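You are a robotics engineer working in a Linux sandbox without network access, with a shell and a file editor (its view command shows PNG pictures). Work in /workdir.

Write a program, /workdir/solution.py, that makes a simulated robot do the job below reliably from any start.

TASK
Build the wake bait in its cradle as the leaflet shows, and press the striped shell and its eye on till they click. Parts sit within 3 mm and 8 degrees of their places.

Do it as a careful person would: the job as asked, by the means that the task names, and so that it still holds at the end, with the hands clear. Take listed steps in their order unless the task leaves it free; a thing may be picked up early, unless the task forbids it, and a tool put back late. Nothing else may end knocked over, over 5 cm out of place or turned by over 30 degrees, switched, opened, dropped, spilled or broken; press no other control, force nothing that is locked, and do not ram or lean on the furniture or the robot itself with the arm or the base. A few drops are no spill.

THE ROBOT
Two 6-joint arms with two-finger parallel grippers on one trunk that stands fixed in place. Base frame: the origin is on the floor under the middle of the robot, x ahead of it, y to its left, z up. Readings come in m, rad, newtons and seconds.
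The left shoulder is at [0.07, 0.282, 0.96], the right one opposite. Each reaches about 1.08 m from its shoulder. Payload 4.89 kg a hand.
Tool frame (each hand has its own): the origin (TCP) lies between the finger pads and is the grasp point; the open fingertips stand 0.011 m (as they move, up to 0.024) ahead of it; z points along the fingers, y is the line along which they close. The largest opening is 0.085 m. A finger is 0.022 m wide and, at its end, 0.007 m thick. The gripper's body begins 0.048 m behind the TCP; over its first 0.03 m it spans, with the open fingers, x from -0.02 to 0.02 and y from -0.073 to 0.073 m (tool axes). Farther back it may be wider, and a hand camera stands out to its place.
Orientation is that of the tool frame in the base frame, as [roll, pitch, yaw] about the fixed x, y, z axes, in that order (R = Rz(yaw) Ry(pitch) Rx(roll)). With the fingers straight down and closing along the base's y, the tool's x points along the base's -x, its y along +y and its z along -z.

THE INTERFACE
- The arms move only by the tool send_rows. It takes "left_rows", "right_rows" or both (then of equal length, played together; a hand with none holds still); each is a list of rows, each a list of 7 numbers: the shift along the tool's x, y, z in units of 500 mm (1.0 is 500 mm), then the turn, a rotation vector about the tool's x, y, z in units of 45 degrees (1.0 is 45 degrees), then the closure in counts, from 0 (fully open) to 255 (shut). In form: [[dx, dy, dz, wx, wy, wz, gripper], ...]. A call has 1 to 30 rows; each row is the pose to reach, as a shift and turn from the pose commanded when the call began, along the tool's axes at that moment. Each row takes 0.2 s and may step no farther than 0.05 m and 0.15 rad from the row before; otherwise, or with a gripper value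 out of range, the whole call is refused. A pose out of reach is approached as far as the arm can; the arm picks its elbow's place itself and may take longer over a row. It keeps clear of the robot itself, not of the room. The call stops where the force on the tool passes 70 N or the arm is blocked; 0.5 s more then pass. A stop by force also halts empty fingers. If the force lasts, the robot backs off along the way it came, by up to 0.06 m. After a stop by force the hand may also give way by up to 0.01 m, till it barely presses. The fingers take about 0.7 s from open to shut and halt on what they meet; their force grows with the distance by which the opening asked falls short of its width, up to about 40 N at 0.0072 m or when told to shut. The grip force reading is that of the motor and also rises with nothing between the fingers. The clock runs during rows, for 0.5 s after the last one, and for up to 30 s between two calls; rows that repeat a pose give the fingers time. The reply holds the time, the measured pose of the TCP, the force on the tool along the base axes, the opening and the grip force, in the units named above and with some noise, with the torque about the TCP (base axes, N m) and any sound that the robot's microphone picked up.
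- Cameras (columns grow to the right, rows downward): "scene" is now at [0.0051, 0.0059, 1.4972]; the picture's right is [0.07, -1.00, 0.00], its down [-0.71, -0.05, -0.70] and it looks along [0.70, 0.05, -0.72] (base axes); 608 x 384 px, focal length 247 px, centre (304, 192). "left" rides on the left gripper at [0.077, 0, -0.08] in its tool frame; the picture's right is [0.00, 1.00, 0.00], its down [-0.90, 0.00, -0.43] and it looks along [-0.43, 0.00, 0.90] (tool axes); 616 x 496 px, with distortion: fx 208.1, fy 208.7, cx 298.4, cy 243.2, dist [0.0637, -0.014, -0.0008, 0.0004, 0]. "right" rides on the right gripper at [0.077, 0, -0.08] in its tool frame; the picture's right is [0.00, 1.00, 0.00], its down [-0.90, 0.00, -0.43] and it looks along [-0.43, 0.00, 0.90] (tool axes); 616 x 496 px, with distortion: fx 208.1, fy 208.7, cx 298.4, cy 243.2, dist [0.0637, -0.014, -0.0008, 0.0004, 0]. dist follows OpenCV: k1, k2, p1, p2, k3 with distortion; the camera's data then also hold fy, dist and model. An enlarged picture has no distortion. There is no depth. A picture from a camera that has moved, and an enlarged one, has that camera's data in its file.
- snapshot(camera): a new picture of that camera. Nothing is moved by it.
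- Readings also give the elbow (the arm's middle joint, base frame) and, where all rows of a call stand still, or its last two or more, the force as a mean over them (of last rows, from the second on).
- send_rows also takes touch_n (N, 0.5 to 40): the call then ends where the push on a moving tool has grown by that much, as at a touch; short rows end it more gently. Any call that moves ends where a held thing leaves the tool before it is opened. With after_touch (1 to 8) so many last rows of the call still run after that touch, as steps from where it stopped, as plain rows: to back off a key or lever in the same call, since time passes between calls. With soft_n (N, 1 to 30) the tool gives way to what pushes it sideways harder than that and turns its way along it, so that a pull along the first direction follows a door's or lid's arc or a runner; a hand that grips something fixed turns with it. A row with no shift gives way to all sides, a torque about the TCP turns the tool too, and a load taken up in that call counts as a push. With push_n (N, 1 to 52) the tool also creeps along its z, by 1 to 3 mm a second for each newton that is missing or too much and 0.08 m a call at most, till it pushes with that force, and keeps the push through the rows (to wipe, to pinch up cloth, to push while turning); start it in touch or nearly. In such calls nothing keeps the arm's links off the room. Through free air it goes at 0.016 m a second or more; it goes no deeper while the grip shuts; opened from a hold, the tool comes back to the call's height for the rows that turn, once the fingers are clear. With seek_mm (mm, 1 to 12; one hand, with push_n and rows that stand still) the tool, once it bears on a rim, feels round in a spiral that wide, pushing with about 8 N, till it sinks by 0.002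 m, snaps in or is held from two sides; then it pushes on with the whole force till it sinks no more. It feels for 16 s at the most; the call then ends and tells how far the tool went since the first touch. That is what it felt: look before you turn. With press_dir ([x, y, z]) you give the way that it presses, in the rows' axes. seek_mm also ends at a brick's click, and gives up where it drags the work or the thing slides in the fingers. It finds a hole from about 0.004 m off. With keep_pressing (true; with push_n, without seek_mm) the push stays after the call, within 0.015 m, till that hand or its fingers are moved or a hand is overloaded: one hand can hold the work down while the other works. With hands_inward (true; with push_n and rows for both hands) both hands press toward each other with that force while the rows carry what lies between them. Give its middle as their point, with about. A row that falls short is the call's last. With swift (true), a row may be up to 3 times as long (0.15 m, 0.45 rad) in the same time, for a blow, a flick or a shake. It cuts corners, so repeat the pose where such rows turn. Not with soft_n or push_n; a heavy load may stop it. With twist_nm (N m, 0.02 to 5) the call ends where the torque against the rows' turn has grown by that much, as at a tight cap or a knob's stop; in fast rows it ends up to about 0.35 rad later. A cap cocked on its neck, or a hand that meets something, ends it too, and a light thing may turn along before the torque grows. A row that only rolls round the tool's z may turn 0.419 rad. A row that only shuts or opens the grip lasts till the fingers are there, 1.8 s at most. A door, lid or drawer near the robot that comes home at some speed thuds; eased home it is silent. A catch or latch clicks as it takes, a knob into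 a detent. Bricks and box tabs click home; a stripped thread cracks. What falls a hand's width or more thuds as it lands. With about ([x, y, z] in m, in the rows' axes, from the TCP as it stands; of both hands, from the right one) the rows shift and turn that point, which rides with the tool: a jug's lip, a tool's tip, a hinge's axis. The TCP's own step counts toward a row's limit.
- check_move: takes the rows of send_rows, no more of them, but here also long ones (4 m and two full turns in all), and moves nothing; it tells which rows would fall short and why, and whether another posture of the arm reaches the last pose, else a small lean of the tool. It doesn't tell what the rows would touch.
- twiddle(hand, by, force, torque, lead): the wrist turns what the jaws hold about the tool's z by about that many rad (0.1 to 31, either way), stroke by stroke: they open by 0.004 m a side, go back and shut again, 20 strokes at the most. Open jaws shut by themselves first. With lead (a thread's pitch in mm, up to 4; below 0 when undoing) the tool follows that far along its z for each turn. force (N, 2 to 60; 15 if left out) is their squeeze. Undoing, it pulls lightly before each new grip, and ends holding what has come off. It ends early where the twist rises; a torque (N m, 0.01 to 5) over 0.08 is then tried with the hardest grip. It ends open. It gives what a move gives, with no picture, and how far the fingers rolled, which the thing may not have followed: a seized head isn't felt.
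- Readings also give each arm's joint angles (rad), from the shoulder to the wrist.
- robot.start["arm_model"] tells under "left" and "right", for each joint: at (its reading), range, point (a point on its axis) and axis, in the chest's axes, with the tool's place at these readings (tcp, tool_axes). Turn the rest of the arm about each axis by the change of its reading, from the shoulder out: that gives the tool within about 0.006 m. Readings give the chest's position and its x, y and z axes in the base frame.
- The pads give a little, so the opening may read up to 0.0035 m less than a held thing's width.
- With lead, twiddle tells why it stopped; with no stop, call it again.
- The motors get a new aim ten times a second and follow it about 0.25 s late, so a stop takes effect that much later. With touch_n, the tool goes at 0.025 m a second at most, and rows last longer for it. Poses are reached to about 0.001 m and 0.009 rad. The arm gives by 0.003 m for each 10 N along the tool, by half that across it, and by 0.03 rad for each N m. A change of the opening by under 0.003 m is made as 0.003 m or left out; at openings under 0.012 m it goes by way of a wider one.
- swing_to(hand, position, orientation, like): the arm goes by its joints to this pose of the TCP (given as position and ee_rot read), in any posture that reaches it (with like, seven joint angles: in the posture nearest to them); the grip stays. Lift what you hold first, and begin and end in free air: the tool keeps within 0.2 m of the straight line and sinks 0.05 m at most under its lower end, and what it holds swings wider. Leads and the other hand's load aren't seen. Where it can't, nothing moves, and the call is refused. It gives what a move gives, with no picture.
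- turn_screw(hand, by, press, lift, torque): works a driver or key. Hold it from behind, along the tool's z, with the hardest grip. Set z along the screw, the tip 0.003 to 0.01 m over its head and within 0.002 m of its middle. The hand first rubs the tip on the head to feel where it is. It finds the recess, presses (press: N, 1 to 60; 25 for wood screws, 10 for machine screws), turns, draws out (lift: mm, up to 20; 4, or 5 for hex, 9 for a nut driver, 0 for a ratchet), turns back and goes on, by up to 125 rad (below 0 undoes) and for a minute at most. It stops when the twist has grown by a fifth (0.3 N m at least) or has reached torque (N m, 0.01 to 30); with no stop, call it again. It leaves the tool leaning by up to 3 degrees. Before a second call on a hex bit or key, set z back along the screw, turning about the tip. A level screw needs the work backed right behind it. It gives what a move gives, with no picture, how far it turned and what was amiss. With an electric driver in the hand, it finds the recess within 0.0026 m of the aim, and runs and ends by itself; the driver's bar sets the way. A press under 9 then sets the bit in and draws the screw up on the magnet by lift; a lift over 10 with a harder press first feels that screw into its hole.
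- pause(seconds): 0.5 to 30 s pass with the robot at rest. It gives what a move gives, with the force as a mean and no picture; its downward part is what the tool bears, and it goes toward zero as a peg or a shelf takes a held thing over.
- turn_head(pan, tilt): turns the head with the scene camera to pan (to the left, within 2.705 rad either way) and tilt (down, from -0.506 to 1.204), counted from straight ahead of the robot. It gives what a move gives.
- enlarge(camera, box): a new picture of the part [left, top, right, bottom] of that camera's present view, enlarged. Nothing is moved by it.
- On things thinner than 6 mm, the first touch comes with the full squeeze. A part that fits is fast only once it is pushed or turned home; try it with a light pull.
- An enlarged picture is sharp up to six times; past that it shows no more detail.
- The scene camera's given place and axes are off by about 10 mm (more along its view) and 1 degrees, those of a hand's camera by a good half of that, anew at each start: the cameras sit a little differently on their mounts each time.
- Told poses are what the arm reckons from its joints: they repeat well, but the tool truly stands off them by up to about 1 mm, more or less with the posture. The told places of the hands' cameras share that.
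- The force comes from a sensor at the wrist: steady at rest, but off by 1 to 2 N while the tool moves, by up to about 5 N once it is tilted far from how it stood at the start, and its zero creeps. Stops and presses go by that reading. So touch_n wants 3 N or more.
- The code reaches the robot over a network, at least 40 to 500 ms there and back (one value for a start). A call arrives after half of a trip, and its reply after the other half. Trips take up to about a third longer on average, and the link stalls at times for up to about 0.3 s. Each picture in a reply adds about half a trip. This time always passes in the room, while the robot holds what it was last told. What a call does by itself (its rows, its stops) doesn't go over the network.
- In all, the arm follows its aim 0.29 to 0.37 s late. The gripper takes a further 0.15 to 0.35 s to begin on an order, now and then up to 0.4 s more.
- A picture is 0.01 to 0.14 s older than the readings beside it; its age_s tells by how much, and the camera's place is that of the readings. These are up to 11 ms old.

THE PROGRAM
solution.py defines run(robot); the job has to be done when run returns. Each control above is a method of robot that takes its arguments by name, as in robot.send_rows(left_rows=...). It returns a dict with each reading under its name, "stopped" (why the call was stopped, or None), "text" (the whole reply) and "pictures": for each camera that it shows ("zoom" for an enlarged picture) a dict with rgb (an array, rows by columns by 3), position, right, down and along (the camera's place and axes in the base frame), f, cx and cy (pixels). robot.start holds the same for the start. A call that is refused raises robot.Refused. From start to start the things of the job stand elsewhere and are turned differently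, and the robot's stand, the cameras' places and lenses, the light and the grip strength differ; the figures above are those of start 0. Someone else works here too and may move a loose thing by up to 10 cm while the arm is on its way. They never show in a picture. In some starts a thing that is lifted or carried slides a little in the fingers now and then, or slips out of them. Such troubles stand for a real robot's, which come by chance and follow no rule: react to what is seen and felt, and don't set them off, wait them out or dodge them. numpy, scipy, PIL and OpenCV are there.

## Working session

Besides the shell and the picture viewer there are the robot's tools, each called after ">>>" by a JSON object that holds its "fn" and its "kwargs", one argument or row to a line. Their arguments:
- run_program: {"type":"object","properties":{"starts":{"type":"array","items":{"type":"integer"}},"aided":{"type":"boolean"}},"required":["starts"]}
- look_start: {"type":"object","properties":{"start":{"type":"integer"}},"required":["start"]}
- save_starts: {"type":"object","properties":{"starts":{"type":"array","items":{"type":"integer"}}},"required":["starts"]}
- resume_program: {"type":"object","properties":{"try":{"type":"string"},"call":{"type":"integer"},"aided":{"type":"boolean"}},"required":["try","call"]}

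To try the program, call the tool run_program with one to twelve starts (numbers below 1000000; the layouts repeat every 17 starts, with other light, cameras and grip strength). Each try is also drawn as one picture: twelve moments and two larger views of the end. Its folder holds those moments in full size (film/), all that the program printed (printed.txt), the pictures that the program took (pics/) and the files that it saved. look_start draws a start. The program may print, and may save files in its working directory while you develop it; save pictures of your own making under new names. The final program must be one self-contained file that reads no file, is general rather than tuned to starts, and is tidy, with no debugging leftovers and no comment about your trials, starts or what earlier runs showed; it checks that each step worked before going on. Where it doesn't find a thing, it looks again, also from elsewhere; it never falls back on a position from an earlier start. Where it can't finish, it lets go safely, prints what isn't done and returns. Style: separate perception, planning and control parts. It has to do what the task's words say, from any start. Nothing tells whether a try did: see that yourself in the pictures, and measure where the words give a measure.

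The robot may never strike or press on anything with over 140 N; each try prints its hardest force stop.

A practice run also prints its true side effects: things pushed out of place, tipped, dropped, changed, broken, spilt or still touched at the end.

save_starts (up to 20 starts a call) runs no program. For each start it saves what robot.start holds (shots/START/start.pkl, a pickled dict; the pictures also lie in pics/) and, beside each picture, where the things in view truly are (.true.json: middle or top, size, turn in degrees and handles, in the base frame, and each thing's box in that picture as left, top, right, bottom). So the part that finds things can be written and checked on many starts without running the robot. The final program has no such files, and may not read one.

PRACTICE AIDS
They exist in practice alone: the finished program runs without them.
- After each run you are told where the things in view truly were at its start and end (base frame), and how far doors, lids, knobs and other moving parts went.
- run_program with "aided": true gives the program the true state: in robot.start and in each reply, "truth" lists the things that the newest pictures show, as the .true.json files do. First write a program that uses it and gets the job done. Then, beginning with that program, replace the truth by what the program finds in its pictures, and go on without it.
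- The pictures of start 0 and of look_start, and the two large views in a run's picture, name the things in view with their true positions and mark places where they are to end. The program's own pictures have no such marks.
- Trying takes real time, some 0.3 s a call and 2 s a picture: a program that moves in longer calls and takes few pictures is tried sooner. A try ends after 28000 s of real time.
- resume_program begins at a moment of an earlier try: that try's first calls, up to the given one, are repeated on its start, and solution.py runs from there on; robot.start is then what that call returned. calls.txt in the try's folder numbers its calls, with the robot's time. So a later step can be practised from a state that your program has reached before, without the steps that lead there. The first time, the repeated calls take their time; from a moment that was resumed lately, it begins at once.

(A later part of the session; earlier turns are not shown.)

```bash
cd /workdir; cat src/30_view.py src/34_fit.py src/36_bench.py
```

```text
# ======================================================================================
# Perception: pictures
# ======================================================================================

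def camera_pose(picture):
    axes = np.transpose([picture["right"], picture["down"], picture["along"]])
    return pose(picture["position"], Rotation.from_matrix(axes).as_matrix())


def ramp(value, zero, one):
    return np.clip((value - zero) / (one - zero), 0, 1)


def blur(image, sigma):
    return cv2.GaussianBlur(image, (0, 0), sigma)


def sample(image, pixels):
    """Image values between the pixels."""
    flat = np.ascontiguousarray(pixels.reshape(-1, pixels.shape[-2], 2), np.float32)
    values = cv2.remap(image, flat, None, cv2.INTER_LINEAR, borderMode=cv2.BORDER_REPLICATE)
    return values.reshape(pixels.shape[:-1] + image.shape[2:])


# Membership in a colour class, from red over green (a), green over blue (b) and brightness.
# All three are logarithmic and counted from the colour of the kit's board.
TINTS = {
    "blue": lambda a, b, light: ramp(a + b, -0.18, -0.3) * ramp(b, -0.06, -0.14),
    "board": lambda a, b, light: ramp(b, 0.13, 0.07) * ramp(light, 0.55, 0.35) * ramp(a - b, -0.3, -0.2) * ramp(a, 0.2, 0.1),
    "red": lambda a, b, light: ramp(a - 0.5 * b, 0.3, 0.55) * ramp(b, 0.8, 0.5),
    "brass": lambda a, b, light: ramp(b - 1.2 * a, 0.22, 0.42) * ramp(a, 0.06, 0.16) * ramp(a, 0.58, 0.43),
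    "wood": lambda a, b, light: ramp(a, 0.14, 0.22) * ramp(a, 0.7, 0.5) * ramp(b, 0.18, 0.28) * ramp(b - 1.2 * a, 0.42, 0.22),
    "lime": lambda a, b, light: ramp(b - 1.5 * a, 0.16, 0.27) * ramp(a, -0.2, -0.1) * ramp(a, 0.2, 0.12) * ramp(b, 0.8, 0.6),
    "paint": lambda a, b, light: ramp(b, 0.45, 0.7),
    "white": lambda a, b, light: ramp(light, 0.3, 0.55) * ramp(np.hypot(a - 0.07, b - 0.12), 0.22, 0.14),
    "grey": lambda a, b, light: ramp(np.hypot(a - 0.05, b - 0.07), 0.33, 0.2) * ramp(light, 0.8, 0.55),
}


class View:
    """A picture without distortion, with the pose of its camera and the images derived from it."""

    def __init__(self, picture, lens=None, blockers=()):
        self.rgb, self.f = picture["rgb"], picture["f"]
        self.centre = np.array([picture["cx"], picture["cy"]]) - 0.5
        self.told, self.lens, self.blockers = camera_pose(picture), lens, list(blockers)
        self.tints = {}

    @property
    def camera(self):
        return self.told @ self.lens.correction if self.lens else self.told

    @property
    def origin(self):
        return place(self.camera)

    def project(self, points):
        local = (points - self.origin) @ self.camera[:3, :3]
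        return self.f * local[..., :2] / np.maximum(local[..., 2:], 1e-3) + self.centre

    def pixel_size(self, point):
        return max((point - self.origin) @ self.camera[:3, 2], 0.01) / self.f

    def inside(self, pixels, border=2):
        return ((pixels >= border) & (pixels < np.array(self.rgb.shape[1::-1]) - 1 - border)).all(-1)

    def sees(self, points):
        pixels = self.project(points)
        return self.inside(pixels) & (sample(self.open, pixels[None])[0] > 0.5)

    def open(self):
        """1 where the camera's own hand is not in the way, else not a number."""
        mask = np.ones(self.rgb.shape[:2], np.float32)
        for solid, where in self.blockers:
            cv2.fillConvexPoly(mask, cv2.convexHull(self.project(apply(where, solid.points)).astype(np.int32)), 0)
        return np.where(cv2.erode(mask, np.ones((9, 9))) > 0, mask, np.nan)

    def soft(self):
        return blur(self.rgb.astype(np.float32), 0.8)

    def colour(self):
        """Red over green, green over blue, and brightness, counted from the board's."""
        red, green, blue = cv2.split(np.log(self.soft + 10) - (self.lens.board_colour if self.lens else 0))
        return red - green, green - blue, green

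    def tint(self, name):
        if name not in self.tints:
            self.tints = {name: TINTS[name](*self.colour()).astype(np.float32)}
        return self.tints[name]

    def overhead(self, image, grid, height):
        """An image of this view laid onto a level grid; not a number where the view does not reach."""
        to_camera = self.camera[:3, :3].T @ np.c_[grid.cell * X, grid.cell * Y, grid.point(0, 0, height) - self.origin]
        to_pixels = np.array([[self.f, 0, self.centre[0]], [0, self.f, self.centre[1]], [0, 0, 1]])
        return cv2.warpPerspective((image.T * self.open.T).T, to_pixels @ to_camera, grid.size,
                                   flags=cv2.WARP_INVERSE_MAP | cv2.INTER_LINEAR, borderValue=[np.nan] * 3)


class HandCamera:
    """A hand's camera: its optics, its told mount, and the corrections found for its mount and colours."""

    def __init__(self, picture, tool):
        self.optics = {key: picture[key] for key in ("f", "fy", "cx", "cy", "dist")}
        self.size = np.array(picture["rgb"].shape[1::-1])
        self.told_mount = inv(tool) @ camera_pose(picture)
        self.correction = np.eye(4)
        self.board_colour = np.zeros(3, np.float32)

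    @property
    def mount(self):
        return self.told_mount @ self.correction

    def frame(self, tool, target, span):
        """The box of the raw picture that shows the given width around a point."""
        local = apply(inv(tool @ self.mount), target)
        flat = local[:2] / local[2]
        square, optics = flat @ flat, self.optics
        bend = 1 + optics["dist"][0] * square + optics["dist"][1] * square ** 2
        middle = flat * bend * [optics["f"], optics["fy"]] + [optics["cx"], optics["cy"]]
        half = self.size / 2 * np.clip(span * optics["f"] / local[2] / self.size[0], 1 / 6.1, 0.9)
        middle = np.clip(middle, half, self.size - half)
        return [int(round(v)) for v in (*(middle - half), *(middle + half))]


# ======================================================================================
# Perception: fitting shapes to edges
# ======================================================================================

@dataclass
class Marks:
    """Points on a thing's visible edges and lines in one view, with the edge's direction and the picture's direction across it."""
    points: np.ndarray
    along: np.ndarray
    across: np.ndarray
    kind: np.ndarray


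SILHOUETTE, RIM, LINE = range(3)
POSTURE_ERROR = 0.7 * MM


def marks(shape, at, view, step, blockers=()):
    viewpoint = apply(inv(at), view.origin)
    loops = [(solid.silhouette(viewpoint), SILHOUETTE, solid) for solid in shape.solids[:shape.outlined]]
    loops += [(loop, RIM, None) for loop, normal in shape.rims if unit(viewpoint - loop.mean(0)) @ normal > 0.15]
    loops += [(loop, LINE, None) for loop in shape.lines]
    pieces = []
    for loop, kind, owner in loops:
        points, along = trace(loop, step)
        seen = np.ones(len(points), bool)
        for solid in shape.solids:
            if solid is not owner:
                seen &= ~solid.hides(points, viewpoint, 0.2 * MM if kind == SILHOUETTE else -0.2 * MM)
        pieces.append(np.c_[points, along, np.full(len(points), kind)][seen])
    table = np.vstack(pieces)
    points = apply(at, table[:, :3])
    pixels = view.project(points)
    along = unit(view.project(apply(at, table[:, :3] + 1e-4 * table[:, 3:6])) - pixels)
    seen = view.inside(pixels)
    for solid, where in (*view.blockers, *blockers):
        back = inv(where)
        seen &= ~solid.hides(apply(back, points), apply(back, view.origin), 0.6 * MM)
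    return Marks(table[seen, :3], table[seen, 3:6], np.c_[-along[:, 1], along[:, 0]][seen], table[seen, 6].astype(int))


def probe(view, found, at, reach, tint=None, slip=0):
    """Search across each mark for its edge or line: where that lies in the picture, and how sure it is (0 to 1).

    From afar a line is a bright ridge; from close by it is a pair of edges.
    """
    size = view.pixel_size(place(at))
    pixels = view.project(apply(at, found.points)) + slip / size
    reach = max(reach / size, 1.5)
    pitch, width = max(0.5, reach / 16), max(0.9, 0.6 * MM / size)
    offsets = np.arange(-np.ceil((reach + 3 * width) / pitch), np.ceil((reach + 3 * width) / pitch) + 1) * pitch
    comb = pixels[:, None] + offsets[:, None] * found.across[:, None]
    beside = found.across[:, None, ::-1] * [1.5, -1.5]
    profile = (sample(view.soft, comb + beside) + sample(view.soft, comb - beside)) / 2
    level = 30 + ndimage.gaussian_filter1d(profile.mean(2), 3 / pitch, axis=1)
    slope = ndimage.gaussian_filter1d(profile, max(0.8 / pitch, 1), axis=1, order=1)
    response = np.linalg.norm(slope, axis=2) / min(pitch, 0.8) / level
    if tint:
        inner = sample(view.tint(tint), comb - max(2.0, 0.5 * MM / size) * found.across[:, None])
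        response *= np.where((found.kind == SILHOUETTE)[:, None], 0.1 + 0.9 * inner, 1)
    if size < WIRE_RADIUS / 3.2:
        half = round(WIRE_RADIUS / size / pitch)
        line = np.sqrt(np.roll(response, half, 1) * np.roll(response, -half, 1))
    else:
        line = -2 * ndimage.gaussian_filter1d(profile.mean(2), width / pitch, axis=1, order=2) * (width / pitch) ** 2 / level
    response = np.where((found.kind == LINE)[:, None], line.clip(0), response)
    peaks = (response >= np.roll(response, 1, 1)) & (response >= np.roll(response, -1, 1)) & (abs(offsets) <= reach)
    best = (np.sqrt(response) * peaks * np.exp(-0.5 * (offsets / reach) ** 2)).argmax(1).clip(1, len(offsets) - 2)
    rows = np.arange(len(best))
    before, peak, after = (response[rows, best + i] for i in (-1, 0, 1))
    offset = offsets[best] + pitch * np.clip(0.5 * (before - after) / np.minimum(before - 2 * peak + after, -1e-9), -1, 1)
    sure = ramp(peak, 0.012, 0.05) * peaks[rows, best]
    return pixels + offset[:, None] * found.across, sure


def glint(view, point):
    """How far a small bright spot stands out near a point (0 to 1). It tells a steel ball from an empty pocket."""
    n = np.arange(-20, 21) * 0.35 * MM
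    patch = sample(view.soft, view.project(point) + np.stack(np.meshgrid(n, n), -1) / view.pixel_size(point))
    disc = cv2.getStructuringElement(cv2.MORPH_ELLIPSE, (17, 17))
    peaks = cv2.morphologyEx(blur(np.log(patch.mean(2) + 10), 1), cv2.MORPH_TOPHAT, disc)
    return ramp(peaks[np.hypot(n, n[:, None]) < 4.5 * MM].max(), 0.15, 0.4)


@dataclass(eq=False)
class Fit:
    """A thing's fitted pose, the share of its marks that the pictures bear out, and its score in a search."""
    shape: Shape
    pose: np.ndarray
    support: float
    likeness: float = 0.0

    @property
    def promise(self):
        return self.likeness * self.support


def fit(shape, at, views, reaches, slack, blockers=(), frame=np.eye(4)):
    """Fit a shape's pose to the edges in some views, which may each be a little off against the others.

    The search narrows through the reaches (mm). Slack tells how far the guess may be off,
    along (mm) and about (degrees) the axes of the frame.
    """
    guess, axes, slips = at, np.kron(np.eye(2), frame[:3, :3].T), np.zeros((len(views), 2))
    stiffness = block_diag(axes.T @ np.diag(1 / np.r_[np.array(slack[:3]) * MM, np.radians(slack[3:])] ** 2) @ axes,
                           np.eye(slips.size) / (POSTURE_ERROR if len(views) > 1 else 1e-6) ** 2)
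    step = float(np.clip(np.ptp(shape.solids[0].points) / 70, 0.7 * MM, 1.6 * MM))
    votes = []
    for reach in np.array(reaches) * MM:
        tint = shape.tint if reach > 2.5 * MM else None
        clues = [(i, view, marks(shape, at, view, step, blockers)) for i, view in enumerate(views)]
        clues = [(i, view, found, *probe(view, found, at, reach, tint, slips[i])) for i, view, found in clues if len(found.points) >= 10]
        if not clues:
            return Fit(shape, at, 0.0)
        for narrowing in (1, 0.7, 0.5, 0.3):
            matrix, votes = stiffness.copy(), []
            pull = stiffness @ np.r_[place(guess) - place(at), rotvec(guess @ inv(at)), -slips.ravel()]
            for i, view, found, edges, sure in clues:
                points, size = apply(at, found.points), view.pixel_size(place(at))
                pixels = view.project(points)
                miss = (((edges - pixels) * size - slips[i]) * found.across).sum(1)
                rate = np.stack([((view.project(points + 1e-5 * axis) - pixels) * found.across).sum(1)
                                 for axis in (X, Y, Z)], 1) * size / 1e-5
                rate = np.c_[rate, np.cross(points - place(at), rate), np.kron(np.eye(len(views))[i], found.across)]
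                scale = max(reach * narrowing / 2, 0.6 * size, 0.08 * MM)
                weight = sure / (1 + (miss / scale) ** 2) ** 2 / (3 * scale) ** 2
                matrix += rate.T @ (rate * weight[:, None])
                pull += rate.T @ (miss * weight)
                votes.append(sure * (abs(miss) < max(1.2 * size, 0.3 * MM)))
            change = np.linalg.solve(matrix, pull)
            at, slips = nudged(at, change[:6]), slips + change[6:].reshape(-1, 2)
    shine = np.median([glint(view, place(at)) for _, view, *_ in clues]) if shape is BALL else 1
    return Fit(shape, at, float(np.concatenate(votes).mean() * shine))


def sighting(view, cradle):
    """The cradle's marks in a view, with the places in the picture where they were found."""
    found = marks(CRADLE, cradle, view, 2 * MM)
    edges, sure = probe(view, found, cradle, 0.8 * MM)
    return view, found.points[sure > 0.5], found.across[sure > 0.5], edges[sure > 0.5]


def calibrate(sightings, guess):
    """Correct the hand cameras' mounts so that all sightings agree on a level cradle.

    Each view may be a little off, as the arm is. Returns the cradle's pose and how far the worst view is off.
    """
    lenses = list(dict.fromkeys(view.lens for view, *_ in sightings))

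    def split(change):
        steps, slips = np.split(change[4:], [6 * len(lenses)])
        return nudged(guess, np.r_[change[:3], 0, 0, change[3]]), steps.reshape(-1, 6), slips.reshape(-1, 3)

    def misses(change):
        at, steps, slips = split(change)
        for lens, step in zip(lenses, steps):
            lens.correction = nudged(np.eye(4), step)
        out = [((view.project(apply(at, points) + slip) - edges) * across).sum(1) * view.pixel_size(place(at)) / (0.3 * MM)
               for (view, points, across, edges), slip in zip(sightings, slips)]
        return np.concatenate(out + [steps.ravel() / 0.015, slips.ravel() / POSTURE_ERROR])

    cradle, _, slips = split(least_squares(misses, np.zeros(4 + 6 * len(lenses) + 3 * len(sightings)), x_scale=MM).x)
    return cradle, np.linalg.norm(slips, axis=1).max()


# ======================================================================================
# Perception: the bench and the large things on it
# ======================================================================================

def consensus(layers, least=1):
    """The mean of overhead images where at least so many views reach, else 0."""
    count = total = 0
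    for layer in layers:
        reached = np.isfinite(layer)
        count, total = count + reached.astype(np.uint8), total + np.where(reached, layer, 0)
    return np.where(count >= least, total / np.maximum(count, 1), 0).astype(np.float32)


def morphed(mask, operation, disc):
    return cv2.morphologyEx(mask.astype(np.uint8), operation, disc) > 0


def find_large(shape, views, grid, height, slack, allowed=True):
    """Fit the board, the cradle or a shell where its outline best holds its colour; the slack is that of its height."""
    colour = consensus([view.overhead(view.tint(shape.tint), grid, height) for view in views])
    body = shape.solids[0].points
    stencil, turns, scores = Grid((0, 0), (np.ptp(body) // grid.cell // 1.5 + 6) * grid.cell, grid.cell), spins(90)[:45], []
    for at in turns:
        inside, grown = (stencil.footprint(apply(at, body), margin) for margin in (0, 15 * MM))
        kernel = inside / inside.sum() - 0.7 * (grown & ~inside) / (grown & ~inside).sum()
        scores.append(cv2.filter2D(colour, -1, kernel, borderType=cv2.BORDER_CONSTANT) * allowed)
    i, row, column = np.unravel_index(np.argmax(scores), np.shape(scores))
    guess = pose(grid.point(column, row, height)) @ turns[i]
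    reaches = [reach for reach in (12, 6, 3, 1.5, 0.8) if reach * MM > 0.8 * views[0].pixel_size(place(guess))]
    fits = [fit(shape, guess @ flip, views, reaches, (20, 20, slack, slack / 4, slack / 4, 10)) for flip in spins(2)]
    return max(fits, key=lambda each: each.support)


def median_colour(views, points):
    """The logarithmic colour that most of the points show."""
    colours = np.vstack([sample(view.soft, view.project(points)[None])[0][view.sees(points)] for view in views])
    return np.log(np.median(colours, 0) + 10)


def stands(views, grid, board):
    """The cells on which the wooden stands are; the lip counts with the stand that it hides."""
    layers = [consensus((view.overhead(view.tint("wood") + view.tint("lime"), grid, board[2, 3] + height) for view in views), 2)
              for height in (0.5 * FIXTURE_HEIGHT, 0.9 * FIXTURE_HEIGHT)]
    mask = morphed((np.max(layers, 0) > 0.65) & grid.footprint(apply(board, BOARD_EDGE)), cv2.MORPH_OPEN, grid.disc(2 * MM))
    return morphed(mask, cv2.MORPH_CLOSE, grid.disc(3 * MM))


def bare_table(views, grid, board):
    """The cells where the views show the same green as right around the board."""
    rim = trace(apply(board, BOARD_EDGE + np.sign(BOARD_EDGE) * 15 * MM), 5 * MM)[0] - BOARD_HEIGHT * Z
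    layers = []
    for view in views:
        a, b, light = view.colour()
        colour, seen = blur(np.dstack([(b - a) / 2, light]), 2.5), view.sees(rim)
        if seen.sum() > 20:
            green, light = cv2.split(colour - np.median(sample(colour, view.project(rim[seen])[None])[0], 0))
            layers.append(view.overhead(ramp(abs(green), 0.026, 0.018) * ramp(light, -0.6, -0.4), grid, rim[0, 2]))
    return consensus(layers) > 0.4


def clutter(free, grid):
    """The cells of the large things that stand on the table, from those that are seen to be free."""
    free = morphed(free, cv2.MORPH_OPEN, grid.disc(4 * MM))
    front = np.argmax(free.mean(0) > 0.3)
    taken = ~free & (np.arange(free.shape[1]) > front)
    return morphed(morphed(taken, cv2.MORPH_OPEN, grid.disc(18 * MM)), cv2.MORPH_DILATE, grid.disc(2 * MM))
```

```bash
cd /workdir; cat src/38_parts.py src/40_world.py
```

```text
# ======================================================================================
# Perception: the small parts
# ======================================================================================

class Sheet:
    """A view laid onto the part of a level grid that it covers, with its edges as vectors of twice their angle."""

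    def __init__(self, view, grid, height):
        grid = grid.around(np.isfinite(view.overhead(view.open, grid, height)))
        self.view, self.grid, self.height = view, grid, height
        smoothing = 0.4 * grid.cell * view.f / (view.origin[2] - height)
        colour = view.overhead(np.log(blur(view.soft, max(smoothing, 0.3)) + 20), grid, height)
        dx, dy = (cv2.Sobel(colour, cv2.CV_32F, *order) / 8 for order in ((1, 0), (0, 1)))
        edges = np.dstack([(dx * dx - dy * dy).sum(2), (2 * dx * dy).sum(2)])
        self.reached = np.isfinite(edges[..., 0])
        self.edges = blur(np.nan_to_num(edges / (np.hypot(edges[..., :1], edges[..., 1:]) + 0.04 ** 2)), 0.7)

    def cells(self, points):
        """Where points appear on the sheet."""
        rays = points - self.view.origin
        return self.grid.cells(self.view.origin + rays * (self.height - self.view.origin[2]) / rays[..., 2:])

    def lifted(self, image, grid, height):
        """An image on the sheet as it would lie on another grid, at another height."""
        corner, step = self.cells(np.array([grid.point(0, 0, height), grid.point(1, 1, height)]))
        return cv2.warpAffine(image, np.c_[np.diag(step - corner), corner], grid.size,
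                              flags=cv2.WARP_INVERSE_MAP | cv2.INTER_LINEAR, borderValue=np.nan)

    def roundness(self):
        """How far the edges run round each cell like those of a small part, on all sides alike."""
        n = np.arange(-14 * MM, 14.1 * MM, self.grid.cell)
        angle, ring = np.arctan2(n[:, None], n), np.exp(-0.5 * ((np.hypot(n, n[:, None]) - 6.6 * MM) / (2.3 * MM)) ** 2)
        waves = [np.cos(2 * angle), np.sin(2 * angle), np.cos(angle), np.sin(angle), 1]
        *harmonics, mean = (sum(cv2.filter2D(self.edges[..., i], -1, wave * waves[i] * ring / ring.sum()) for i in (0, 1))
                            for wave in waves)
        return (mean - np.maximum(0.7 * np.hypot(*harmonics[:2]), np.hypot(*harmonics[2:]))).clip(0)

    def match(self, shape, at, offsets):
        """How well the shape's marks meet edges, for its pose shifted by each offset."""
        found = marks(shape, at, self.view, 1.5 * MM)
        if len(found.points) < 8:
            return np.zeros(len(offsets))
        cells = self.cells(apply(at, found.points))
        along = self.cells(apply(at, found.points + 1e-4 * found.along)) - cells
        angle = 2 * np.arctan2(along[:, 0], -along[:, 1])
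        edges = sample(self.edges, cells + (self.cells(place(at) + offsets) - self.cells(place(at)))[:, None])
        wave = np.c_[np.cos(angle), np.sin(angle)].astype(np.float32)
        met = (edges[..., 0] * wave[:, 0] + edges[..., 1] * wave[:, 1]).clip(-0.2, 0.6)
        return met.mean(1) - 0.7 * np.linalg.norm(met @ (wave - wave.mean(0)), axis=1) / len(wave)


def spots(tint, sheets, grid, ground, allowed):
    """The places where all sheets show something small of this colour, the clearest first."""
    cues = []
    for sheet in sheets:
        colour = np.nan_to_num(sheet.view.overhead(sheet.view.tint(tint), sheet.grid, sheet.height))
        cue = blur(colour, 5 * MM / grid.cell) if tint == LIP.tint else blur(colour, 2 * MM / grid.cell) * sheet.roundness
        cues.append(np.where(sheet.reached, cue, np.nan).astype(np.float32))
    heights = np.arange(ground.min() + 6 * MM, ground.max() + 26 * MM, 3 * MM)
    layers = np.array([consensus((sheet.lifted(cue, grid, height) for sheet, cue in zip(sheets, cues)), 2)
                       * (abs(height - ground - 15 * MM) < 10 * MM) for height in heights])
    best = layers.max(0) * allowed
    rows, columns = np.nonzero((best == cv2.dilate(best, grid.disc(7 * MM))) & (best > 0.03))
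    order = np.argsort(-best[rows, columns])
    return [grid.point(column, row, heights[layers[:, row, column].argmax()]) for row, column in zip(rows[order], columns[order])]


PLUG_RESTS = tilts(((0.7, 8), (np.pi / 2, 24)))[:-12]
RESTS = {
    SLUG: np.delete(PLUG_RESTS, range(1, 9), 0), BARREL: PLUG_RESTS, BALL: tilts(()),
    EYE: pairs(tilts(((0.5, 6), (1.0, 10), (1.4, 12))), FLIPS),
    LIP: pairs(spins(36), turn(Y, [0, np.pi / 2])),
}


def matches(shape, sheets, poses, across, heights):
    """Each pose at the best of some offsets, with its score, the best first. Each sheet may be off by one step."""
    offsets = corners(across, across, heights)
    scores = np.array([[sheet.match(shape, at, offsets) for at in poses] for sheet in sheets])
    scores = scores.reshape(-1, len(across), len(across), len(heights))
    scores = (0.3 * scores + 0.7 * ndimage.maximum_filter(scores, (1, 3, 3, 1))).reshape(len(sheets), len(poses), -1).mean(0)
    return [(pose(offsets[scores[i].argmax()]) @ poses[i], scores[i].max()) for i in np.argsort(-scores.max(1))]


def lowest(shape, at):
    return apply(at, shape.bulk)[..., 2].min(-1)


def coloured(shape, at, views):
    """How far the views show a shape's own colour at a pose (0 to 1)."""
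    body = shape.solids[0]
    inner = apply(at, body.middle + 0.75 * (body.points - body.middle))
    share = np.median([sample(view.tint(shape.tint), view.project(inner)[None]).mean() for view in views])
    return ramp(share, 0.35, 0.75) if shape.tint == "grey" else ramp(share, 0.1, 0.4)


def recognise(shape, sheets, spot, floor, close):
    """The best pose for a small part that rests on or a little above the floor near a spot; close views get a wider search."""
    sheets = sorted(sheets, key=lambda sheet: np.linalg.norm(sheet.view.origin - spot) + ~sheet.view.sees(spot[None])[0])[:4]
    sheets = sheets[:max(2, sum(sheet.view.sees(spot[None])[0] for sheet in sheets))]
    views, body = [sheet.view for sheet in sheets], BARREL if shape is HANGER else shape
    rests = [shift(*spot[:2], floor - lowest(body, rest)) @ rest for rest in RESTS[body]]
    steps = 8 if close or shape is LIP else 4
    across = np.arange(-steps, steps + 1) * (2 if shape is LIP else 1.4) * MM

    def refined(shape, at):
        return fit(shape, at, views, (2, 1.2, 0.7), (3, 3, 3, 20, 20, 20))

    fits = []
    for at, score in matches(body, sheets, rests, across, np.arange(0, FIXTURE_HEIGHT, 2 * MM))[:5 if close else 3]:
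        fits.append(refined(body, at))
        fits[-1].likeness = score * coloured(body, fits[-1].pose, views)
    found = max(fits, key=lambda each: each.promise)
    if shape is not HANGER:
        return found
    turned = found.pose @ spins(60)
    low = lowest(HANGER, turned)
    wires = matches(BARE_WIRE, sheets, turned[low > min(floor, low.max()) - 4 * MM], np.arange(-1, 2) * MM, [0])
    best = max((refined(HANGER, at) for at, _ in wires[:5 if close else 1]), key=lambda each: each.support)
    return Fit(HANGER, best.pose, best.support, found.likeness)


KINDS = ((HANGER,), (EYE,), (LIP,), (SLUG, BALL))


def kind_of(shape):
    return next(kind for kind in KINDS if shape in kind)


def identify(kind, sheets, spot, floor, close=False):
    """The likeliest of some shapes of one colour near a spot."""
    return max((recognise(shape, sheets, spot, floor, close) for shape in kind), key=lambda found: found.promise)


def candidates(kind, sheets, grid, ground, allowed, count):
    """What may be small parts of a kind, none twice. The clearest spots keep some promise even where nothing fits them well."""
    found, kept = [], []
    for rank, spot in enumerate(spots(kind[0].tint, sheets, grid, ground, allowed)[:count]):
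        found.append(identify(kind, sheets, spot, ground[grid.index(spot)]))
        found[-1].likeness = max(found[-1].likeness, 0.6 / (2 + rank))
    for each in sorted(found, key=lambda each: -each.promise):
        if each.promise > 0.03 and all(distance(each.pose, other.pose) > 8 * MM for other in kept):
            kept.append(each)
    return kept


def shaken(found, views):
    """A fit improved by starting it again from nearby poses."""
    jolts = [np.r_[size * MM * axis, 0 * X] for size in (-5, -2.5, 2.5, 5) for axis in (X, Y, Z)]
    jolts += [np.r_[np.cross(9 * MM * Z, tilt), tilt] for tilt in circle(0.2, n=6)]
    for _ in range(3):
        before = found.support
        for jolt in jolts:
            other = fit(found.shape, nudged(found.pose, jolt), views, (3, 1.5, 0.7), (4, 4, 4, 20, 20, 20))
            found = replace(other, likeness=found.likeness) if other.support > found.support + 0.01 else found
        if found.support < before + 0.05:
            break
    return found


def close_up(kind, views, spot, floor):
    """The small part of a kind that close views show at a spot, if any."""
    found = identify(kind, [Sheet(view, Grid(spot, 0.05, MM), spot[2]) for view in views], spot, floor, close=True)
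    return shaken(found, views) if found.promise > 0.12 else None


def in_hand(shape, held, tool, view, depth_slack):
    """Fit a part between the pads. One view tells its distance only by its size, so that has a slack (mm) of its own."""
    at, pad_axis = tool @ held, tool[:3, 1]
    across = unit(np.cross(pad_axis, place(at) - view.origin))
    frame, roll = pose(rot=np.c_[across, pad_axis, np.cross(across, pad_axis)]), 5 if shape is HANGER else 1.5

    def fitted(slide, tilt, slack):
        guess = nudged(at, np.r_[slide * MM * across, tilt * min(0.3, 7 * MM / shape.size) * pad_axis])
        return fit(shape, guess, [view], (2.4, 1.2, 0.6, 0.3), (2, 0.7, slack, roll, 5, roll), frame=frame)

    kept = fitted(0, 0, 0.3 if shape is LIP else depth_slack)
    slid = max((fitted(slide, tilt, 3) for slide in (0, -3.5, 3.5, -7, 7) for tilt in (0, -1, 1)), key=lambda each: each.support)
    return kept if abs((place(kept.pose) - place(at)) @ across) < MM and kept.support > slid.support - 0.12 else slid


# ======================================================================================
# Perception: what is known of the bench
# ======================================================================================

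class Bench:
    """The cradle, the board, what stands around them, the loose parts, and the parts that are built in.

    A loose part whose support is 0 has not been seen since it was last handled.
    """

    def __init__(self, cradle):
        self.cradle, self.lure = cradle, cradle @ shift(z=SHELL_DEPTH)
        self.board = shift(*cradle[:2, 3], cradle[2, 3] - PLATE_HEIGHT)
        self.grid = Grid(place(cradle), 0.5, 10 * MM)
        self.flat = np.full(self.grid.size[::-1], self.table, np.float32)
        self.fixed = self.flat + CLUTTER_HEIGHT
        self.loose, self.built, self.clicked = [], [], []
        self.stale = True

    @property
    def table(self):
        return self.board[2, 3] - BOARD_HEIGHT

    def move_cradle(self, cradle):
        self.cradle, self.lure = cradle, cradle @ inv(self.cradle) @ self.lure

    def lay_out(self, board):
        """Map the board and the table around it."""
        self.board = board
        self.grid = Grid(place(board), (np.ptp(apply(board, BOARD_EDGE)[:, :2], axis=0) / 2 + 0.13).round(3), MM)
        self.flat = np.where(self.under(BOARD, board), board[2, 3], self.table).astype(np.float32)
        self.fixed = self.flat + CLUTTER_HEIGHT

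    def furnish(self, views):
        """Map the stands on the board and the large things around it."""
        covered = self.under(BOARD, self.board, 6 * MM) | self.under(CRADLE, self.cradle, 8 * MM)
        for part in self.loose:
            covered |= self.under(part.shape, part.pose, 10 * MM)
        taken = clutter(bare_table(views, self.grid, self.board) | covered, self.grid) & ~covered
        behind = np.arange(self.grid.size[0]) > self.grid.cells(apply(self.board, BOARD_EDGE))[:, 0].max()
        wooden = stands(views, self.grid, self.board)
        for shape, at in self.things():
            if shape in SHELLS:
                wooden &= ~self.under(shape, at, 8 * MM)
        self.fixed = self.flat + (taken * np.where(behind, LEAFLET_HEIGHT, CLUTTER_HEIGHT) + wooden * FIXTURE_HEIGHT).astype(np.float32)

    def under(self, shape, at, margin=0.0):
        return self.grid.footprint(apply(at, shape.bulk), margin)

    def seat(self, step):
        """Where a part rests in the lure; one that has still to be pressed home stands a little proud."""
        return self.lure @ shift(z=MM * (step.crown is not None and step not in self.clicked)) @ step.seat

    def seated(self, step, at):
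        return distance(self.seat(step), at) < 2.4 * MM and askew(step.shape, self.seat(step), at) < np.radians(7)

    def over_cradle(self, part):
        return (self.under(CRADLE, self.cradle) & self.under(part.shape, part.pose)).any()

    def base(self):
        """The shape that the next part goes into, with its pose made level at its proper height."""
        shape, at, height = CRADLE, self.cradle, PLATE_HEIGHT
        for step in (LOWER_SHELL, UPPER_SHELL):
            if step in self.built:
                shape, at = step.shape, self.seat(step)
                height = PLATE_HEIGHT + SHELL_DEPTH + distance(at, self.lure)
        return shape, shift(z=self.board[2, 3] + height - at[2, 3]) @ level(at)

    def move_base(self, at):
        shape, _ = self.base()
        if shape is CRADLE:
            self.move_cradle(level(at))
        else:
            self.lure = at @ inv(self.seat(UPPER_SHELL if shape is STRIPED else LOWER_SHELL)) @ self.lure

    def blockers(self, but=None):
        """The bodies of the parts that are built in, as they block a view."""
        return [(solid, self.seat(step)) for step in self.built if step is not but for solid in step.shape.solids]

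    def pending(self):
        return [step for step in STEPS if step not in (self.built if step.crown is None else self.clicked)]

    def things(self):
        """The shapes on the board with their poses."""
        return ([(CRADLE, self.cradle)] + [(step.shape, self.seat(step)) for step in self.built]
                + [(part.shape, part.pose) for part in self.loose])

    def heaped(self, heights, things):
        heights = heights.copy()
        for shape, at in things:
            for body in shape.bodies:
                cells, tops = body.roof(at, self.grid)
                heights[cells] = np.maximum(heights[cells], tops)
        return heights

    def ground(self):
        """The heights of the surfaces on which a small part may lie."""
        plate = np.where(self.under(CRADLE, self.cradle), self.cradle[2, 3], self.flat).astype(np.float32)
        return self.heaped(plate, [thing for thing in self.things() if thing[0] is POCKETED])

    def floor_under(self, part):
        """The height of the surface on which a part rests, its stand left aside."""
        points = apply(part.pose, part.shape.bulk)
        levels = self.ground()[self.grid.index(points)]
        return max(levels[levels < points[:, 2].min() + 3 * MM], default=self.table)

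    def open_to_search(self, ground):
        """The cells where a small part may lie that is not yet known."""
        allowed = self.fixed < ground + 2 * FIXTURE_HEIGHT
        allowed[:, :int(self.grid.cells(apply(self.board, BOARD_EDGE))[:, 0].min() - 60)] = False
        for peg in apply(self.cradle, PEGS):
            allowed &= ~self.grid.footprint(circle(8 * MM, peg))
        for shape, at in self.things()[1:]:
            for loop in POCKETS if shape is POCKETED else [shape.bulk]:
                allowed &= ~self.grid.footprint(apply(at, loop), 3 * MM)
        return allowed

    def add(self, part):
        """Enter a loose part; one that is above the ground has a stand under it."""
        points = apply(part.pose, part.shape.bulk)
        if part.shape is BALL and points[:, 2].min() > self.floor_under(part) + 6 * MM:
            self.fixed[self.grid.footprint(circle(5 * MM, place(part.pose)))] = points[:, 2].min() + 2 * MM
        self.loose.append(part)

    def build(self, step, part):
        self.loose.remove(part)
        self.built.append(step)

    def doubt(self, step):
        """Take a part that was built in for a loose one that has to be looked at."""
        self.built.remove(step)
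        self.add(Fit(step.shape, self.seat(step), 0))

    def occupied(self, at):
        """Whether a known small part or a peg of the cradle takes up this place."""
        places = [place(where) for shape, where in self.things()[1:] if shape not in SHELLS]
        return np.linalg.norm([*places, *apply(self.cradle, PEGS + 8 * MM * Z)] - place(at), axis=1).min() < 9.5 * MM

    def missing(self, shape):
        """How many parts of a shape are neither built in nor known to lie about."""
        return sum(step.shape is shape for step in STEPS) - sum(each is shape for each, _ in self.things())

    def heights(self, without=None):
        """The height of everything, or of everything but one loose part."""
        if without is None:
            return self.heaped(self.fixed, self.things())
        fixed = np.where(self.under(without.shape, without.pose, MM), self.flat, self.fixed)
        return self.heaped(fixed, [thing for thing in self.things() if thing[1] is not without.pose])
```

```bash
cd /workdir; cat src/50_kin.py src/55_grips.py
```

```text
# ======================================================================================
# Planning: reach, clearance and paths
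# ======================================================================================

class Kinematics:
    """Closed-form joint angles of one arm in its elbow-up posture."""

    def __init__(self, model, chest):
        moving = [0, 1, 3, 4, 5, 6]
        points, axes = np.array(model["point"])[moving] + chest, unit(np.array(model["axis"])[moving])
        tcp, ahead = np.array(model["tcp"]) + chest, np.array(model["tool_axes"][2])
        self.limits = np.array(model["range"])[moving]
        self.base = points[0]
        self.upper, self.fore = (np.linalg.norm(np.cross(points[i + 1] - points[i], axes[1])) for i in (1, 2))
        self.link = abs((points[5] - points[4]) @ axes[4])
        self.hand = (tcp - points[4]) @ ahead
        self.offset = (tcp - self.hand * ahead - self.base) @ axes[1]
        self.mirror = np.sign(axes[0][2])

    def solve(self, tool):
        """For tool poses: the room left to the limits (m), the shoulder's pan, the hand's roll, and the wrist's joints."""
        ahead = tool[..., :3, 2]
        wrist = place(tool) - self.hand * ahead
        v = wrist - self.base
        pan = np.arctan2(v[..., 1], v[..., 0]) - np.arcsin(np.clip(self.offset / np.hypot(v[..., 0], v[..., 1]), -1, 1))
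        forward = np.stack([np.cos(pan), np.sin(pan), 0 * pan], -1)
        side = np.cross(Z, forward)
        link = unit(np.cross(ahead, side))
        inner = wrist - self.link * link
        out, up = ((inner - self.base) * forward).sum(-1), (inner - self.base)[..., 2]
        span = np.hypot(out, up)
        roll = np.arctan2(-(tool[..., :3, 0] * np.cross(link, ahead)).sum(-1), -(tool[..., :3, 0] * link).sum(-1))
        room = np.minimum.reduce([self.upper + self.fore - span, span - 0.25,
                                  0.1 * (self.limits[5, 1] - abs(roll)),
                                  0.1 * (0.93 - abs((ahead * side).sum(-1)))])
        outer = inner - self.offset * side
        joints = np.stack([wrist, inner, outer, outer + 0.2 * (self.base + 0.1 * Z - outer)], -2)
        return room, pan, roll, joints

    def room(self, tool):
        return self.solve(tool)[0]

    def split(self, tool):
        """A tool pose as its lean (a rotation vector) and its yaw, unwound the way the wrist has to turn."""
        lean = swing(-Z, tool[..., :3, 2])
        _, pan, roll, _ = self.solve(tool)
        near = pan + roll
        return rotvec(lean), near + wrap(heading(inv(lean) @ tool @ DOWN) - near)

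    def between(self, start, goal, step, turn_step):
        """Poses on the way from start to goal, the goal included."""
        (lean0, yaw0), (lean1, yaw1) = self.split(start), self.split(goal)
        travel = place(goal) - place(start)
        angle = np.linalg.norm(lean1 - lean0) + abs(yaw1 - yaw0)
        count = max(1, int(np.ceil(max(np.linalg.norm(travel) / step, angle / turn_step))))
        s = np.arange(1, count + 1) / count
        rot = turn(lean0 + s[:, None] * (lean1 - lean0)) @ tool_turn(yaw0 + s * (yaw1 - yaw0))
        return pose(place(start) + s[:, None] * travel, rot[:, :3, :3])


class Terrain:
    """Heights of what stands on the bench, for asking how near a point comes to anything above a floor level."""

    RADII = np.array([0, 1, 2, 3, 4, 6, 8, 11, 15, 20, 26]) * MM

    def __init__(self, grid, heights, floor):
        self.grid, self.floor = grid, floor
        levels = [np.where(heights > floor + 1.5 * MM, heights, 0).astype(np.float32)]
        for radius, last in zip(self.RADII[1:], self.RADII):
            source, growth = (levels[0], radius) if radius < 5 * MM else (levels[-1], radius - last)
            levels.append(cv2.dilate(source, grid.disc(growth)))
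        self.levels = np.stack(levels, -1)
        self.sideways = np.r_[0, self.RADII[:-1] + grid.cell / 2]

    def gap(self, points):
        rows, columns = self.grid.index(points)
        gaps = np.full(rows.shape, self.RADII[-1])
        near = points[..., 2] < self.levels[rows, columns, -1] + self.RADII[-1]
        above = points[near][:, 2:] - self.levels[rows[near], columns[near]]
        gaps[near] = np.hypot(self.sideways, above.clip(0)).min(1)
        return gaps

    def clearance(self, kin, tools, opening, sweep=0.0):
        """How near the hand and wrist come to anything, for each tool pose."""
        points, berths = hand_points(round(opening / MM), round(sweep / MM))
        wrist = (kin.solve(tools)[3][:, :, None] + WRIST_BULGE).reshape(len(tools), -1, 3)
        return np.minimum((self.gap(apply(tools, points)) - berths).min(1), self.gap(wrist).min(1) - 10 * MM)


def cheapest(costs, size=60):
    """The indices of the finite costs from the least upward, in batches."""
    order = np.argsort(costs)[:np.isfinite(costs).sum()]
    return [order[i:i + size] for i in range(0, len(order), size)]


def arm_cloud(kin, tool, opening):
    """A search tree of points over a hand and its wrist."""
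    wrist = (kin.solve(tool)[3][:, None] + np.vstack([WRIST_BULGE, -WRIST_BULGE])).reshape(-1, 3)
    return cKDTree(np.vstack([apply(tool, hand_points(round(opening / MM))[0]), wrist]))


def plan_path(kin, start, goal, opening, terrain, other, load=np.zeros((1, 3))):
    """Tool poses that lead from start to goal clear of the terrain and of the other arm's points.

    The load is given as points in the tool's frame.
    """
    def gaps(tools):
        near = np.vstack([hand_points(round(opening / MM))[0][::7], load])
        apart = other.query(apply(tools, near), distance_upper_bound=0.03)[0].min(1)
        return np.minimum.reduce([terrain.clearance(kin, tools, opening), terrain.gap(apply(tools, load)).min(1), apart])

    def raised(tool, height, retreat):
        return nudged(tool, np.r_[unit((kin.base - place(tool)) * [1, 1, 0]) * retreat + max(height - tool[2, 3], 0) * Z, 0 * X])

    def sideways(tools, tool):
        return np.linalg.norm((place(tools) - place(tool))[:, :2], axis=1) + 0.1 * np.linalg.norm(rotvec(tools @ inv(tool)), axis=1)

    start_gap, goal_gap = gaps(np.array([start, goal]))
    low, high = sorted((start[2, 3], goal[2, 3]))
    heights = [0, *(low + np.array([0.02, 0.045, 0.08, 0.12, 0.17])), high, high + 0.05]
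    for retreat, height in itertools.product((0, 0.06, 0.15, 0.25), sorted(heights)):
        stops = [start, raised(start, height, 0), raised(start, height, retreat),
                 raised(goal, height, retreat), raised(goal, height, 0), goal]
        if retreat > 0.1:
            stops[1], stops[4] = raised(start, start[2, 3] + 0.02, 0), raised(goal, goal[2, 3] + 0.02, 0)
        legs = [(a, b) for a, b in zip(stops, stops[1:]) if not np.allclose(a, b)] or [(start, goal)]
        fine = np.vstack([kin.between(a, b, 0.008, 0.06) for a, b in legs])
        if kin.room(fine).min() < min(1 * MM, kin.room(start) - MM):
            continue
        needed = np.minimum(start_gap + 0.2 * sideways(fine, start), goal_gap + 0.2 * sideways(fine, goal)) - MM
        if (gaps(fine) >= np.minimum(needed, 12 * MM)).all():
            return np.vstack([[*kin.between(a, b, 0.035, 0.12), b] for a, b in legs])
    raise Trouble("there is no free way for the hand")


def plan_view(kin, mount, yaw, target, direction, reach, terrain, bearing=0.12):
    """A tool pose of about this yaw whose camera sees a target from about the given direction and distance.

    Bearing is the angle from the tool's z toward the fingers at which the target should appear.
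    Returns the pose and its cost, which is infinite if there is none.
    """
    rays = tilts(((0.15, 6), (0.3, 8), (0.5, 10), (0.75, 12)))[:, :3, :3] @ unit(direction)
    open_to_sight = terrain.gap(target + rays[:, None] * np.linspace(0.05, reach, 30)[:, None]).min(1) > 0
    rays = rays[(rays[:, 2] > 0.45) & (open_to_sight | ~open_to_sight.any())]
    turns = pairs(tilts(((0.2, 6), (0.4, 10), (0.6, 12))), spins(24) @ DOWN)[:, :3, :3]
    rays, turns = np.repeat(rays, len(turns), 0), np.tile(turns, (len(rays), 1, 1))
    tools = pose(target + reach * rays - turns @ place(mount), turns)
    local = -np.einsum("nji,nj->ni", turns, rays)
    off = np.hypot(1.5 * (np.arctan2(-local[:, 0], local[:, 2]) - bearing), np.arctan2(local[:, 1], local[:, 2]))
    room, pan, roll, _ = kin.solve(tools)
    cost = (4 * angle_between(rays, direction) + 3 * off ** 2 + 0.5 * angle_between(turns[:, :, 2], -Z)
            + 0.15 * abs(pan + roll - yaw) + 0.3 * ramp(room, 0.03, 0.005))
    for batch in cheapest(np.where((room > 5 * MM) & (off < 0.45), cost, np.inf)):
        free = batch[terrain.clearance(kin, tools[batch], FULL_OPENING) > 14 * MM]
        if len(free):
            return tools[free[0]], cost[free[0]]
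    return None, np.inf


# ======================================================================================
# Planning: grips
# ======================================================================================

@dataclass
class Pinch:
    """Two facing patches of a part that the pads can bear on. Measures are in millimetres and degrees."""
    frames: np.ndarray      # poses in the part's frame: the origin between the patches, y from one to the other
    width: float
    patch: tuple            # its bounds along the frame's x and z
    enough: float           # the share of the patch that makes a sure grip
    leans: range            # of the fingers about y; at 0 they point along -z
    cost: float = 0.0
    span: float = 0.0       # what the open pads have to pass, where that is more than the width


def shell_pinches(patch, enough):
    return [Pinch(shift(x * MM) @ turn(X, roll) @ spins(2), 2 * np.interp(x * MM, *STATIONS.T[:2]) / MM, ((-6, 6), patch), enough,
                  range(-30, 31, 6), 0.025 * abs(x + 8) + 6 * abs(roll))
            for x in (-22, -8, 6, 20) for roll in (0, -0.06, 0.06)]


HALF, ROUND = range(-90, 91, 10), range(-180, 180, 10)
ENDWISE = turn(X, [np.pi / 2, -np.pi / 2])
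PINCHES = {
    POCKETED: shell_pinches((-8, 0), 0.9),
    STRIPED: shell_pinches((1.5, 7), 0.7),
    SLUG: [Pinch(spins(1), 11, ((-1.5, 1.5), (-8, 8)), 0.33, HALF), Pinch(ENDWISE[:1], 18, ((-3, 3), (-3, 3)), 0.8, range(1), 0.5)],
    HANGER: [Pinch(spins(24), 10, ((-1.5, 1.5), (-8, 8)), 0.33, HALF), Pinch(ENDWISE[:1], 18, ((-3, 3), (-3, 3)), 0.8, ROUND, 0.5),
             Pinch(shift(24 * MM) @ ENDWISE[:1], 1.6, ((-4, 4), (-4, 4)), 0.75, ROUND, 0.5),
             Pinch(shift(12 * MM) @ spins(4)[1:2], 34, ((-1.5, 1.5), (-2.5, 2.5)), 0.9, ROUND, 1)],
    BALL: [Pinch(spins(1), 14, ((-1.5, 1.5), (-1.5, 1.5)), 1, range(1))],
    EYE: [Pinch(spins(1), 14, ((-1.5, 1.5), (-2.1, 3)), 0.65, ROUND), Pinch(shift(z=-4.4 * MM)[None], 4.8, ((-1, 1), (-2.1, 1.9)), 0.5, ROUND, 0.3, 14),
          Pinch(ENDWISE, 13, ((-2, 2), (-2, 2)), 1, range(1), 1)],
    LIP: [Pinch(shift(y=-11 * MM) @ spins(4)[1::2], 3, ((-9, 9), (-15, 15)), 0.36, HALF),
          Pinch(shift(y=-14 * MM) @ ENDWISE @ turn(Y, np.pi / 2), 35, ((-4, 4), (-1.5, 1.5)), 0.5, HALF, 1),
          Pinch(shift(y=15 * MM) @ ENDWISE @ turn(Y, np.pi / 2), 15, ((-7, 7), (-1.5, 1.5)), 0.5, HALF, 1)],
}


@dataclass(eq=False)
class Grips:
    """Tool poses in a part's frame, each with the width held, the width to be passed, and a cost."""
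    tools: np.ndarray
    widths: np.ndarray
    spans: np.ndarray
    costs: np.ndarray


@functools.lru_cache(maxsize=None)
def grips_of(shape):
    """All the ways to lay the pads on a shape so that they bear on a patch and snag nothing else of it."""
    sideways = (0, -3, 3, -6, 6, *range(-20, -7, 2), *range(8, 21, 2))
    pads = corners(sideways, (0,), range(-14, 13)) * MM

    def covered(points, margin):
        return (abs(points[:, 0] - pads[:, :1]) < 11 * MM + margin) & (points[:, 2] < pads[:, 2:] + margin)

    rows = []
    for pinch in PINCHES[shape]:
        patch = corners(np.linspace(*pinch.patch[0], 9), (0,), np.linspace(*pinch.patch[1], 21)) * MM
        for lean in np.radians(pinch.leans):
            upright = turn(Y, lean) @ DOWN
            seen = apply(inv(upright), patch)
            share = covered(seen, -MM).mean(1) / pinch.enough
            beside = abs(pads[:, 0] - seen[:, 0].mean())
            costs = pinch.cost + 3 * ramp(share, 1, 0.5) ** 1.5 + 0.1 * share + 35 * beside
            for frame in pinch.frames @ upright:
                bulk = apply(inv(frame), shape.bulk)
                jutting = bulk[abs(bulk[:, 1]) > (pinch.width / 2 + 1.2) * MM]
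                good = (share > 0.55) & (pads[:, 2] < seen[:, 2].max() + 3.5 * MM) & ~covered(jutting, 0.6 * MM).any(1)
                tools = frame @ pose(pads[good] - tip_reach(pinch.width * MM) * Z)
                rows.append((tools, *(np.full(good.sum(), size * MM) for size in (pinch.width, max(pinch.width, pinch.span))),
                             costs[good] + 0.4 * covered(jutting, 1.8 * MM).any(1)[good]))
    return Grips(*map(np.concatenate, zip(*rows)))


@dataclass
class Stance:
    """A hand at a part: the poses of both, and how far the pads are apart when shut and when opened."""
    tool: np.ndarray
    part: np.ndarray
    width: float
    opening: float


def cheaper(*options):
    """The first of the cheapest among some pairs of a cost and a result."""
    return min(options, key=lambda option: option[0])


def best_of(bounds, evaluate, limit=500):
    """The cheapest (cost, result) of an evaluation whose costs never lie under the bounds."""
    best = np.inf, None
    for i in np.argsort(bounds)[:limit]:
        if bounds[i] + 0.03 >= best[0]:
            break
        best = cheaper(best, evaluate(i))
    return best


def tightness(gap, least, ample):
    """A cost that grows from 0 at an ample gap to 1 at the least one, and is infinite beyond."""
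    return np.where(gap < least, np.inf, ramp(gap, ample, least) ** 2)


class Stances:
    """What it costs one hand to hold a part at a given place, for each of some grips.

    Spares are the amounts by which the pads may open. The part may be held higher by up to the drop.
    Tool poses near the shunned ones cost more.
    """

    STEEPEST = 0.76

    def __init__(self, kin, terrain, shape, at, grips, spares, drop=0.0, shunned=()):
        self.kin, self.terrain, self.grips, self.spares = kin, terrain, grips, spares
        parts = at @ SYMMETRIES[shape]
        self.rows, columns = np.nonzero(-grips.tools[:, :3, 2] @ parts[:, 2, :3].T > np.cos(self.STEEPEST))
        tools = parts[columns] @ grips.tools[self.rows]
        tips = apply(tools, fingertips(grips.widths[self.rows], grips.spans[self.rows] + min(spares)))
        height = tips[..., 2].min(1) - terrain.floor
        lift = np.clip(1.8 * MM - height, 0, drop)
        raised = pose(lift[:, None] * Z)
        self.tools, self.parts = raised @ tools, raised @ parts[columns]
        room = np.minimum(kin.room(self.tools), kin.room(shift(z=0.035) @ self.tools))
        lean, camera_low = angle_between(tools[:, :3, 2], -Z), (-tools[:, 2, 0]).clip(0)
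        self.costs = (1.5 * lean ** 2 + 0.3 * lean + 2 * camera_low ** 2 + 3 * abs(tools[:, 2, 1]) * (shape is not BALL) + 150 * lift
                      + 0.6 * tightness(room, 2 * MM, 20 * MM) + 0.6 * tightness(height + lift, 0.6 * MM, 2.2 * MM))
        for tool in shunned:
            self.costs += 1.5 * (distance(tools, tool) < 0.03) * ramp(np.linalg.norm(tools - tool, axis=(1, 2)), 0.9, 0.2)
        possible = np.isfinite(self.costs)
        crowding = 2 * tightness(terrain.gap(tips[possible] + lift[possible, None, None] * Z).min(1), 0.4 * MM, 5 * MM)
        self.bounds = np.full(len(grips.costs), np.inf)
        np.minimum.at(self.bounds, self.rows[possible], self.costs[possible] + crowding)
        self.best = functools.lru_cache(maxsize=None)(self.best)

    def best(self, grip):
        """The cost of a grip with the whole hand taken into account, and its best stance."""
        options, best = np.flatnonzero((self.rows == grip) & np.isfinite(self.costs)), (np.inf, None)
        for spare in self.spares if len(options) else ():
            width, opening = self.grips.widths[grip], self.grips.spans[grip] + spare
            gaps = self.terrain.clearance(self.kin, self.tools[options], opening, opening - width)
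            costs = self.costs[options] + 2 * tightness(gaps, 0.4 * MM, 5 * MM) + 100 * (max(self.spares) - spare)
            if costs.min() < best[0]:
                i = options[costs.argmin()]
                best = costs.min(), Stance(self.tools[i], self.parts[i], width, opening)
        return best
```

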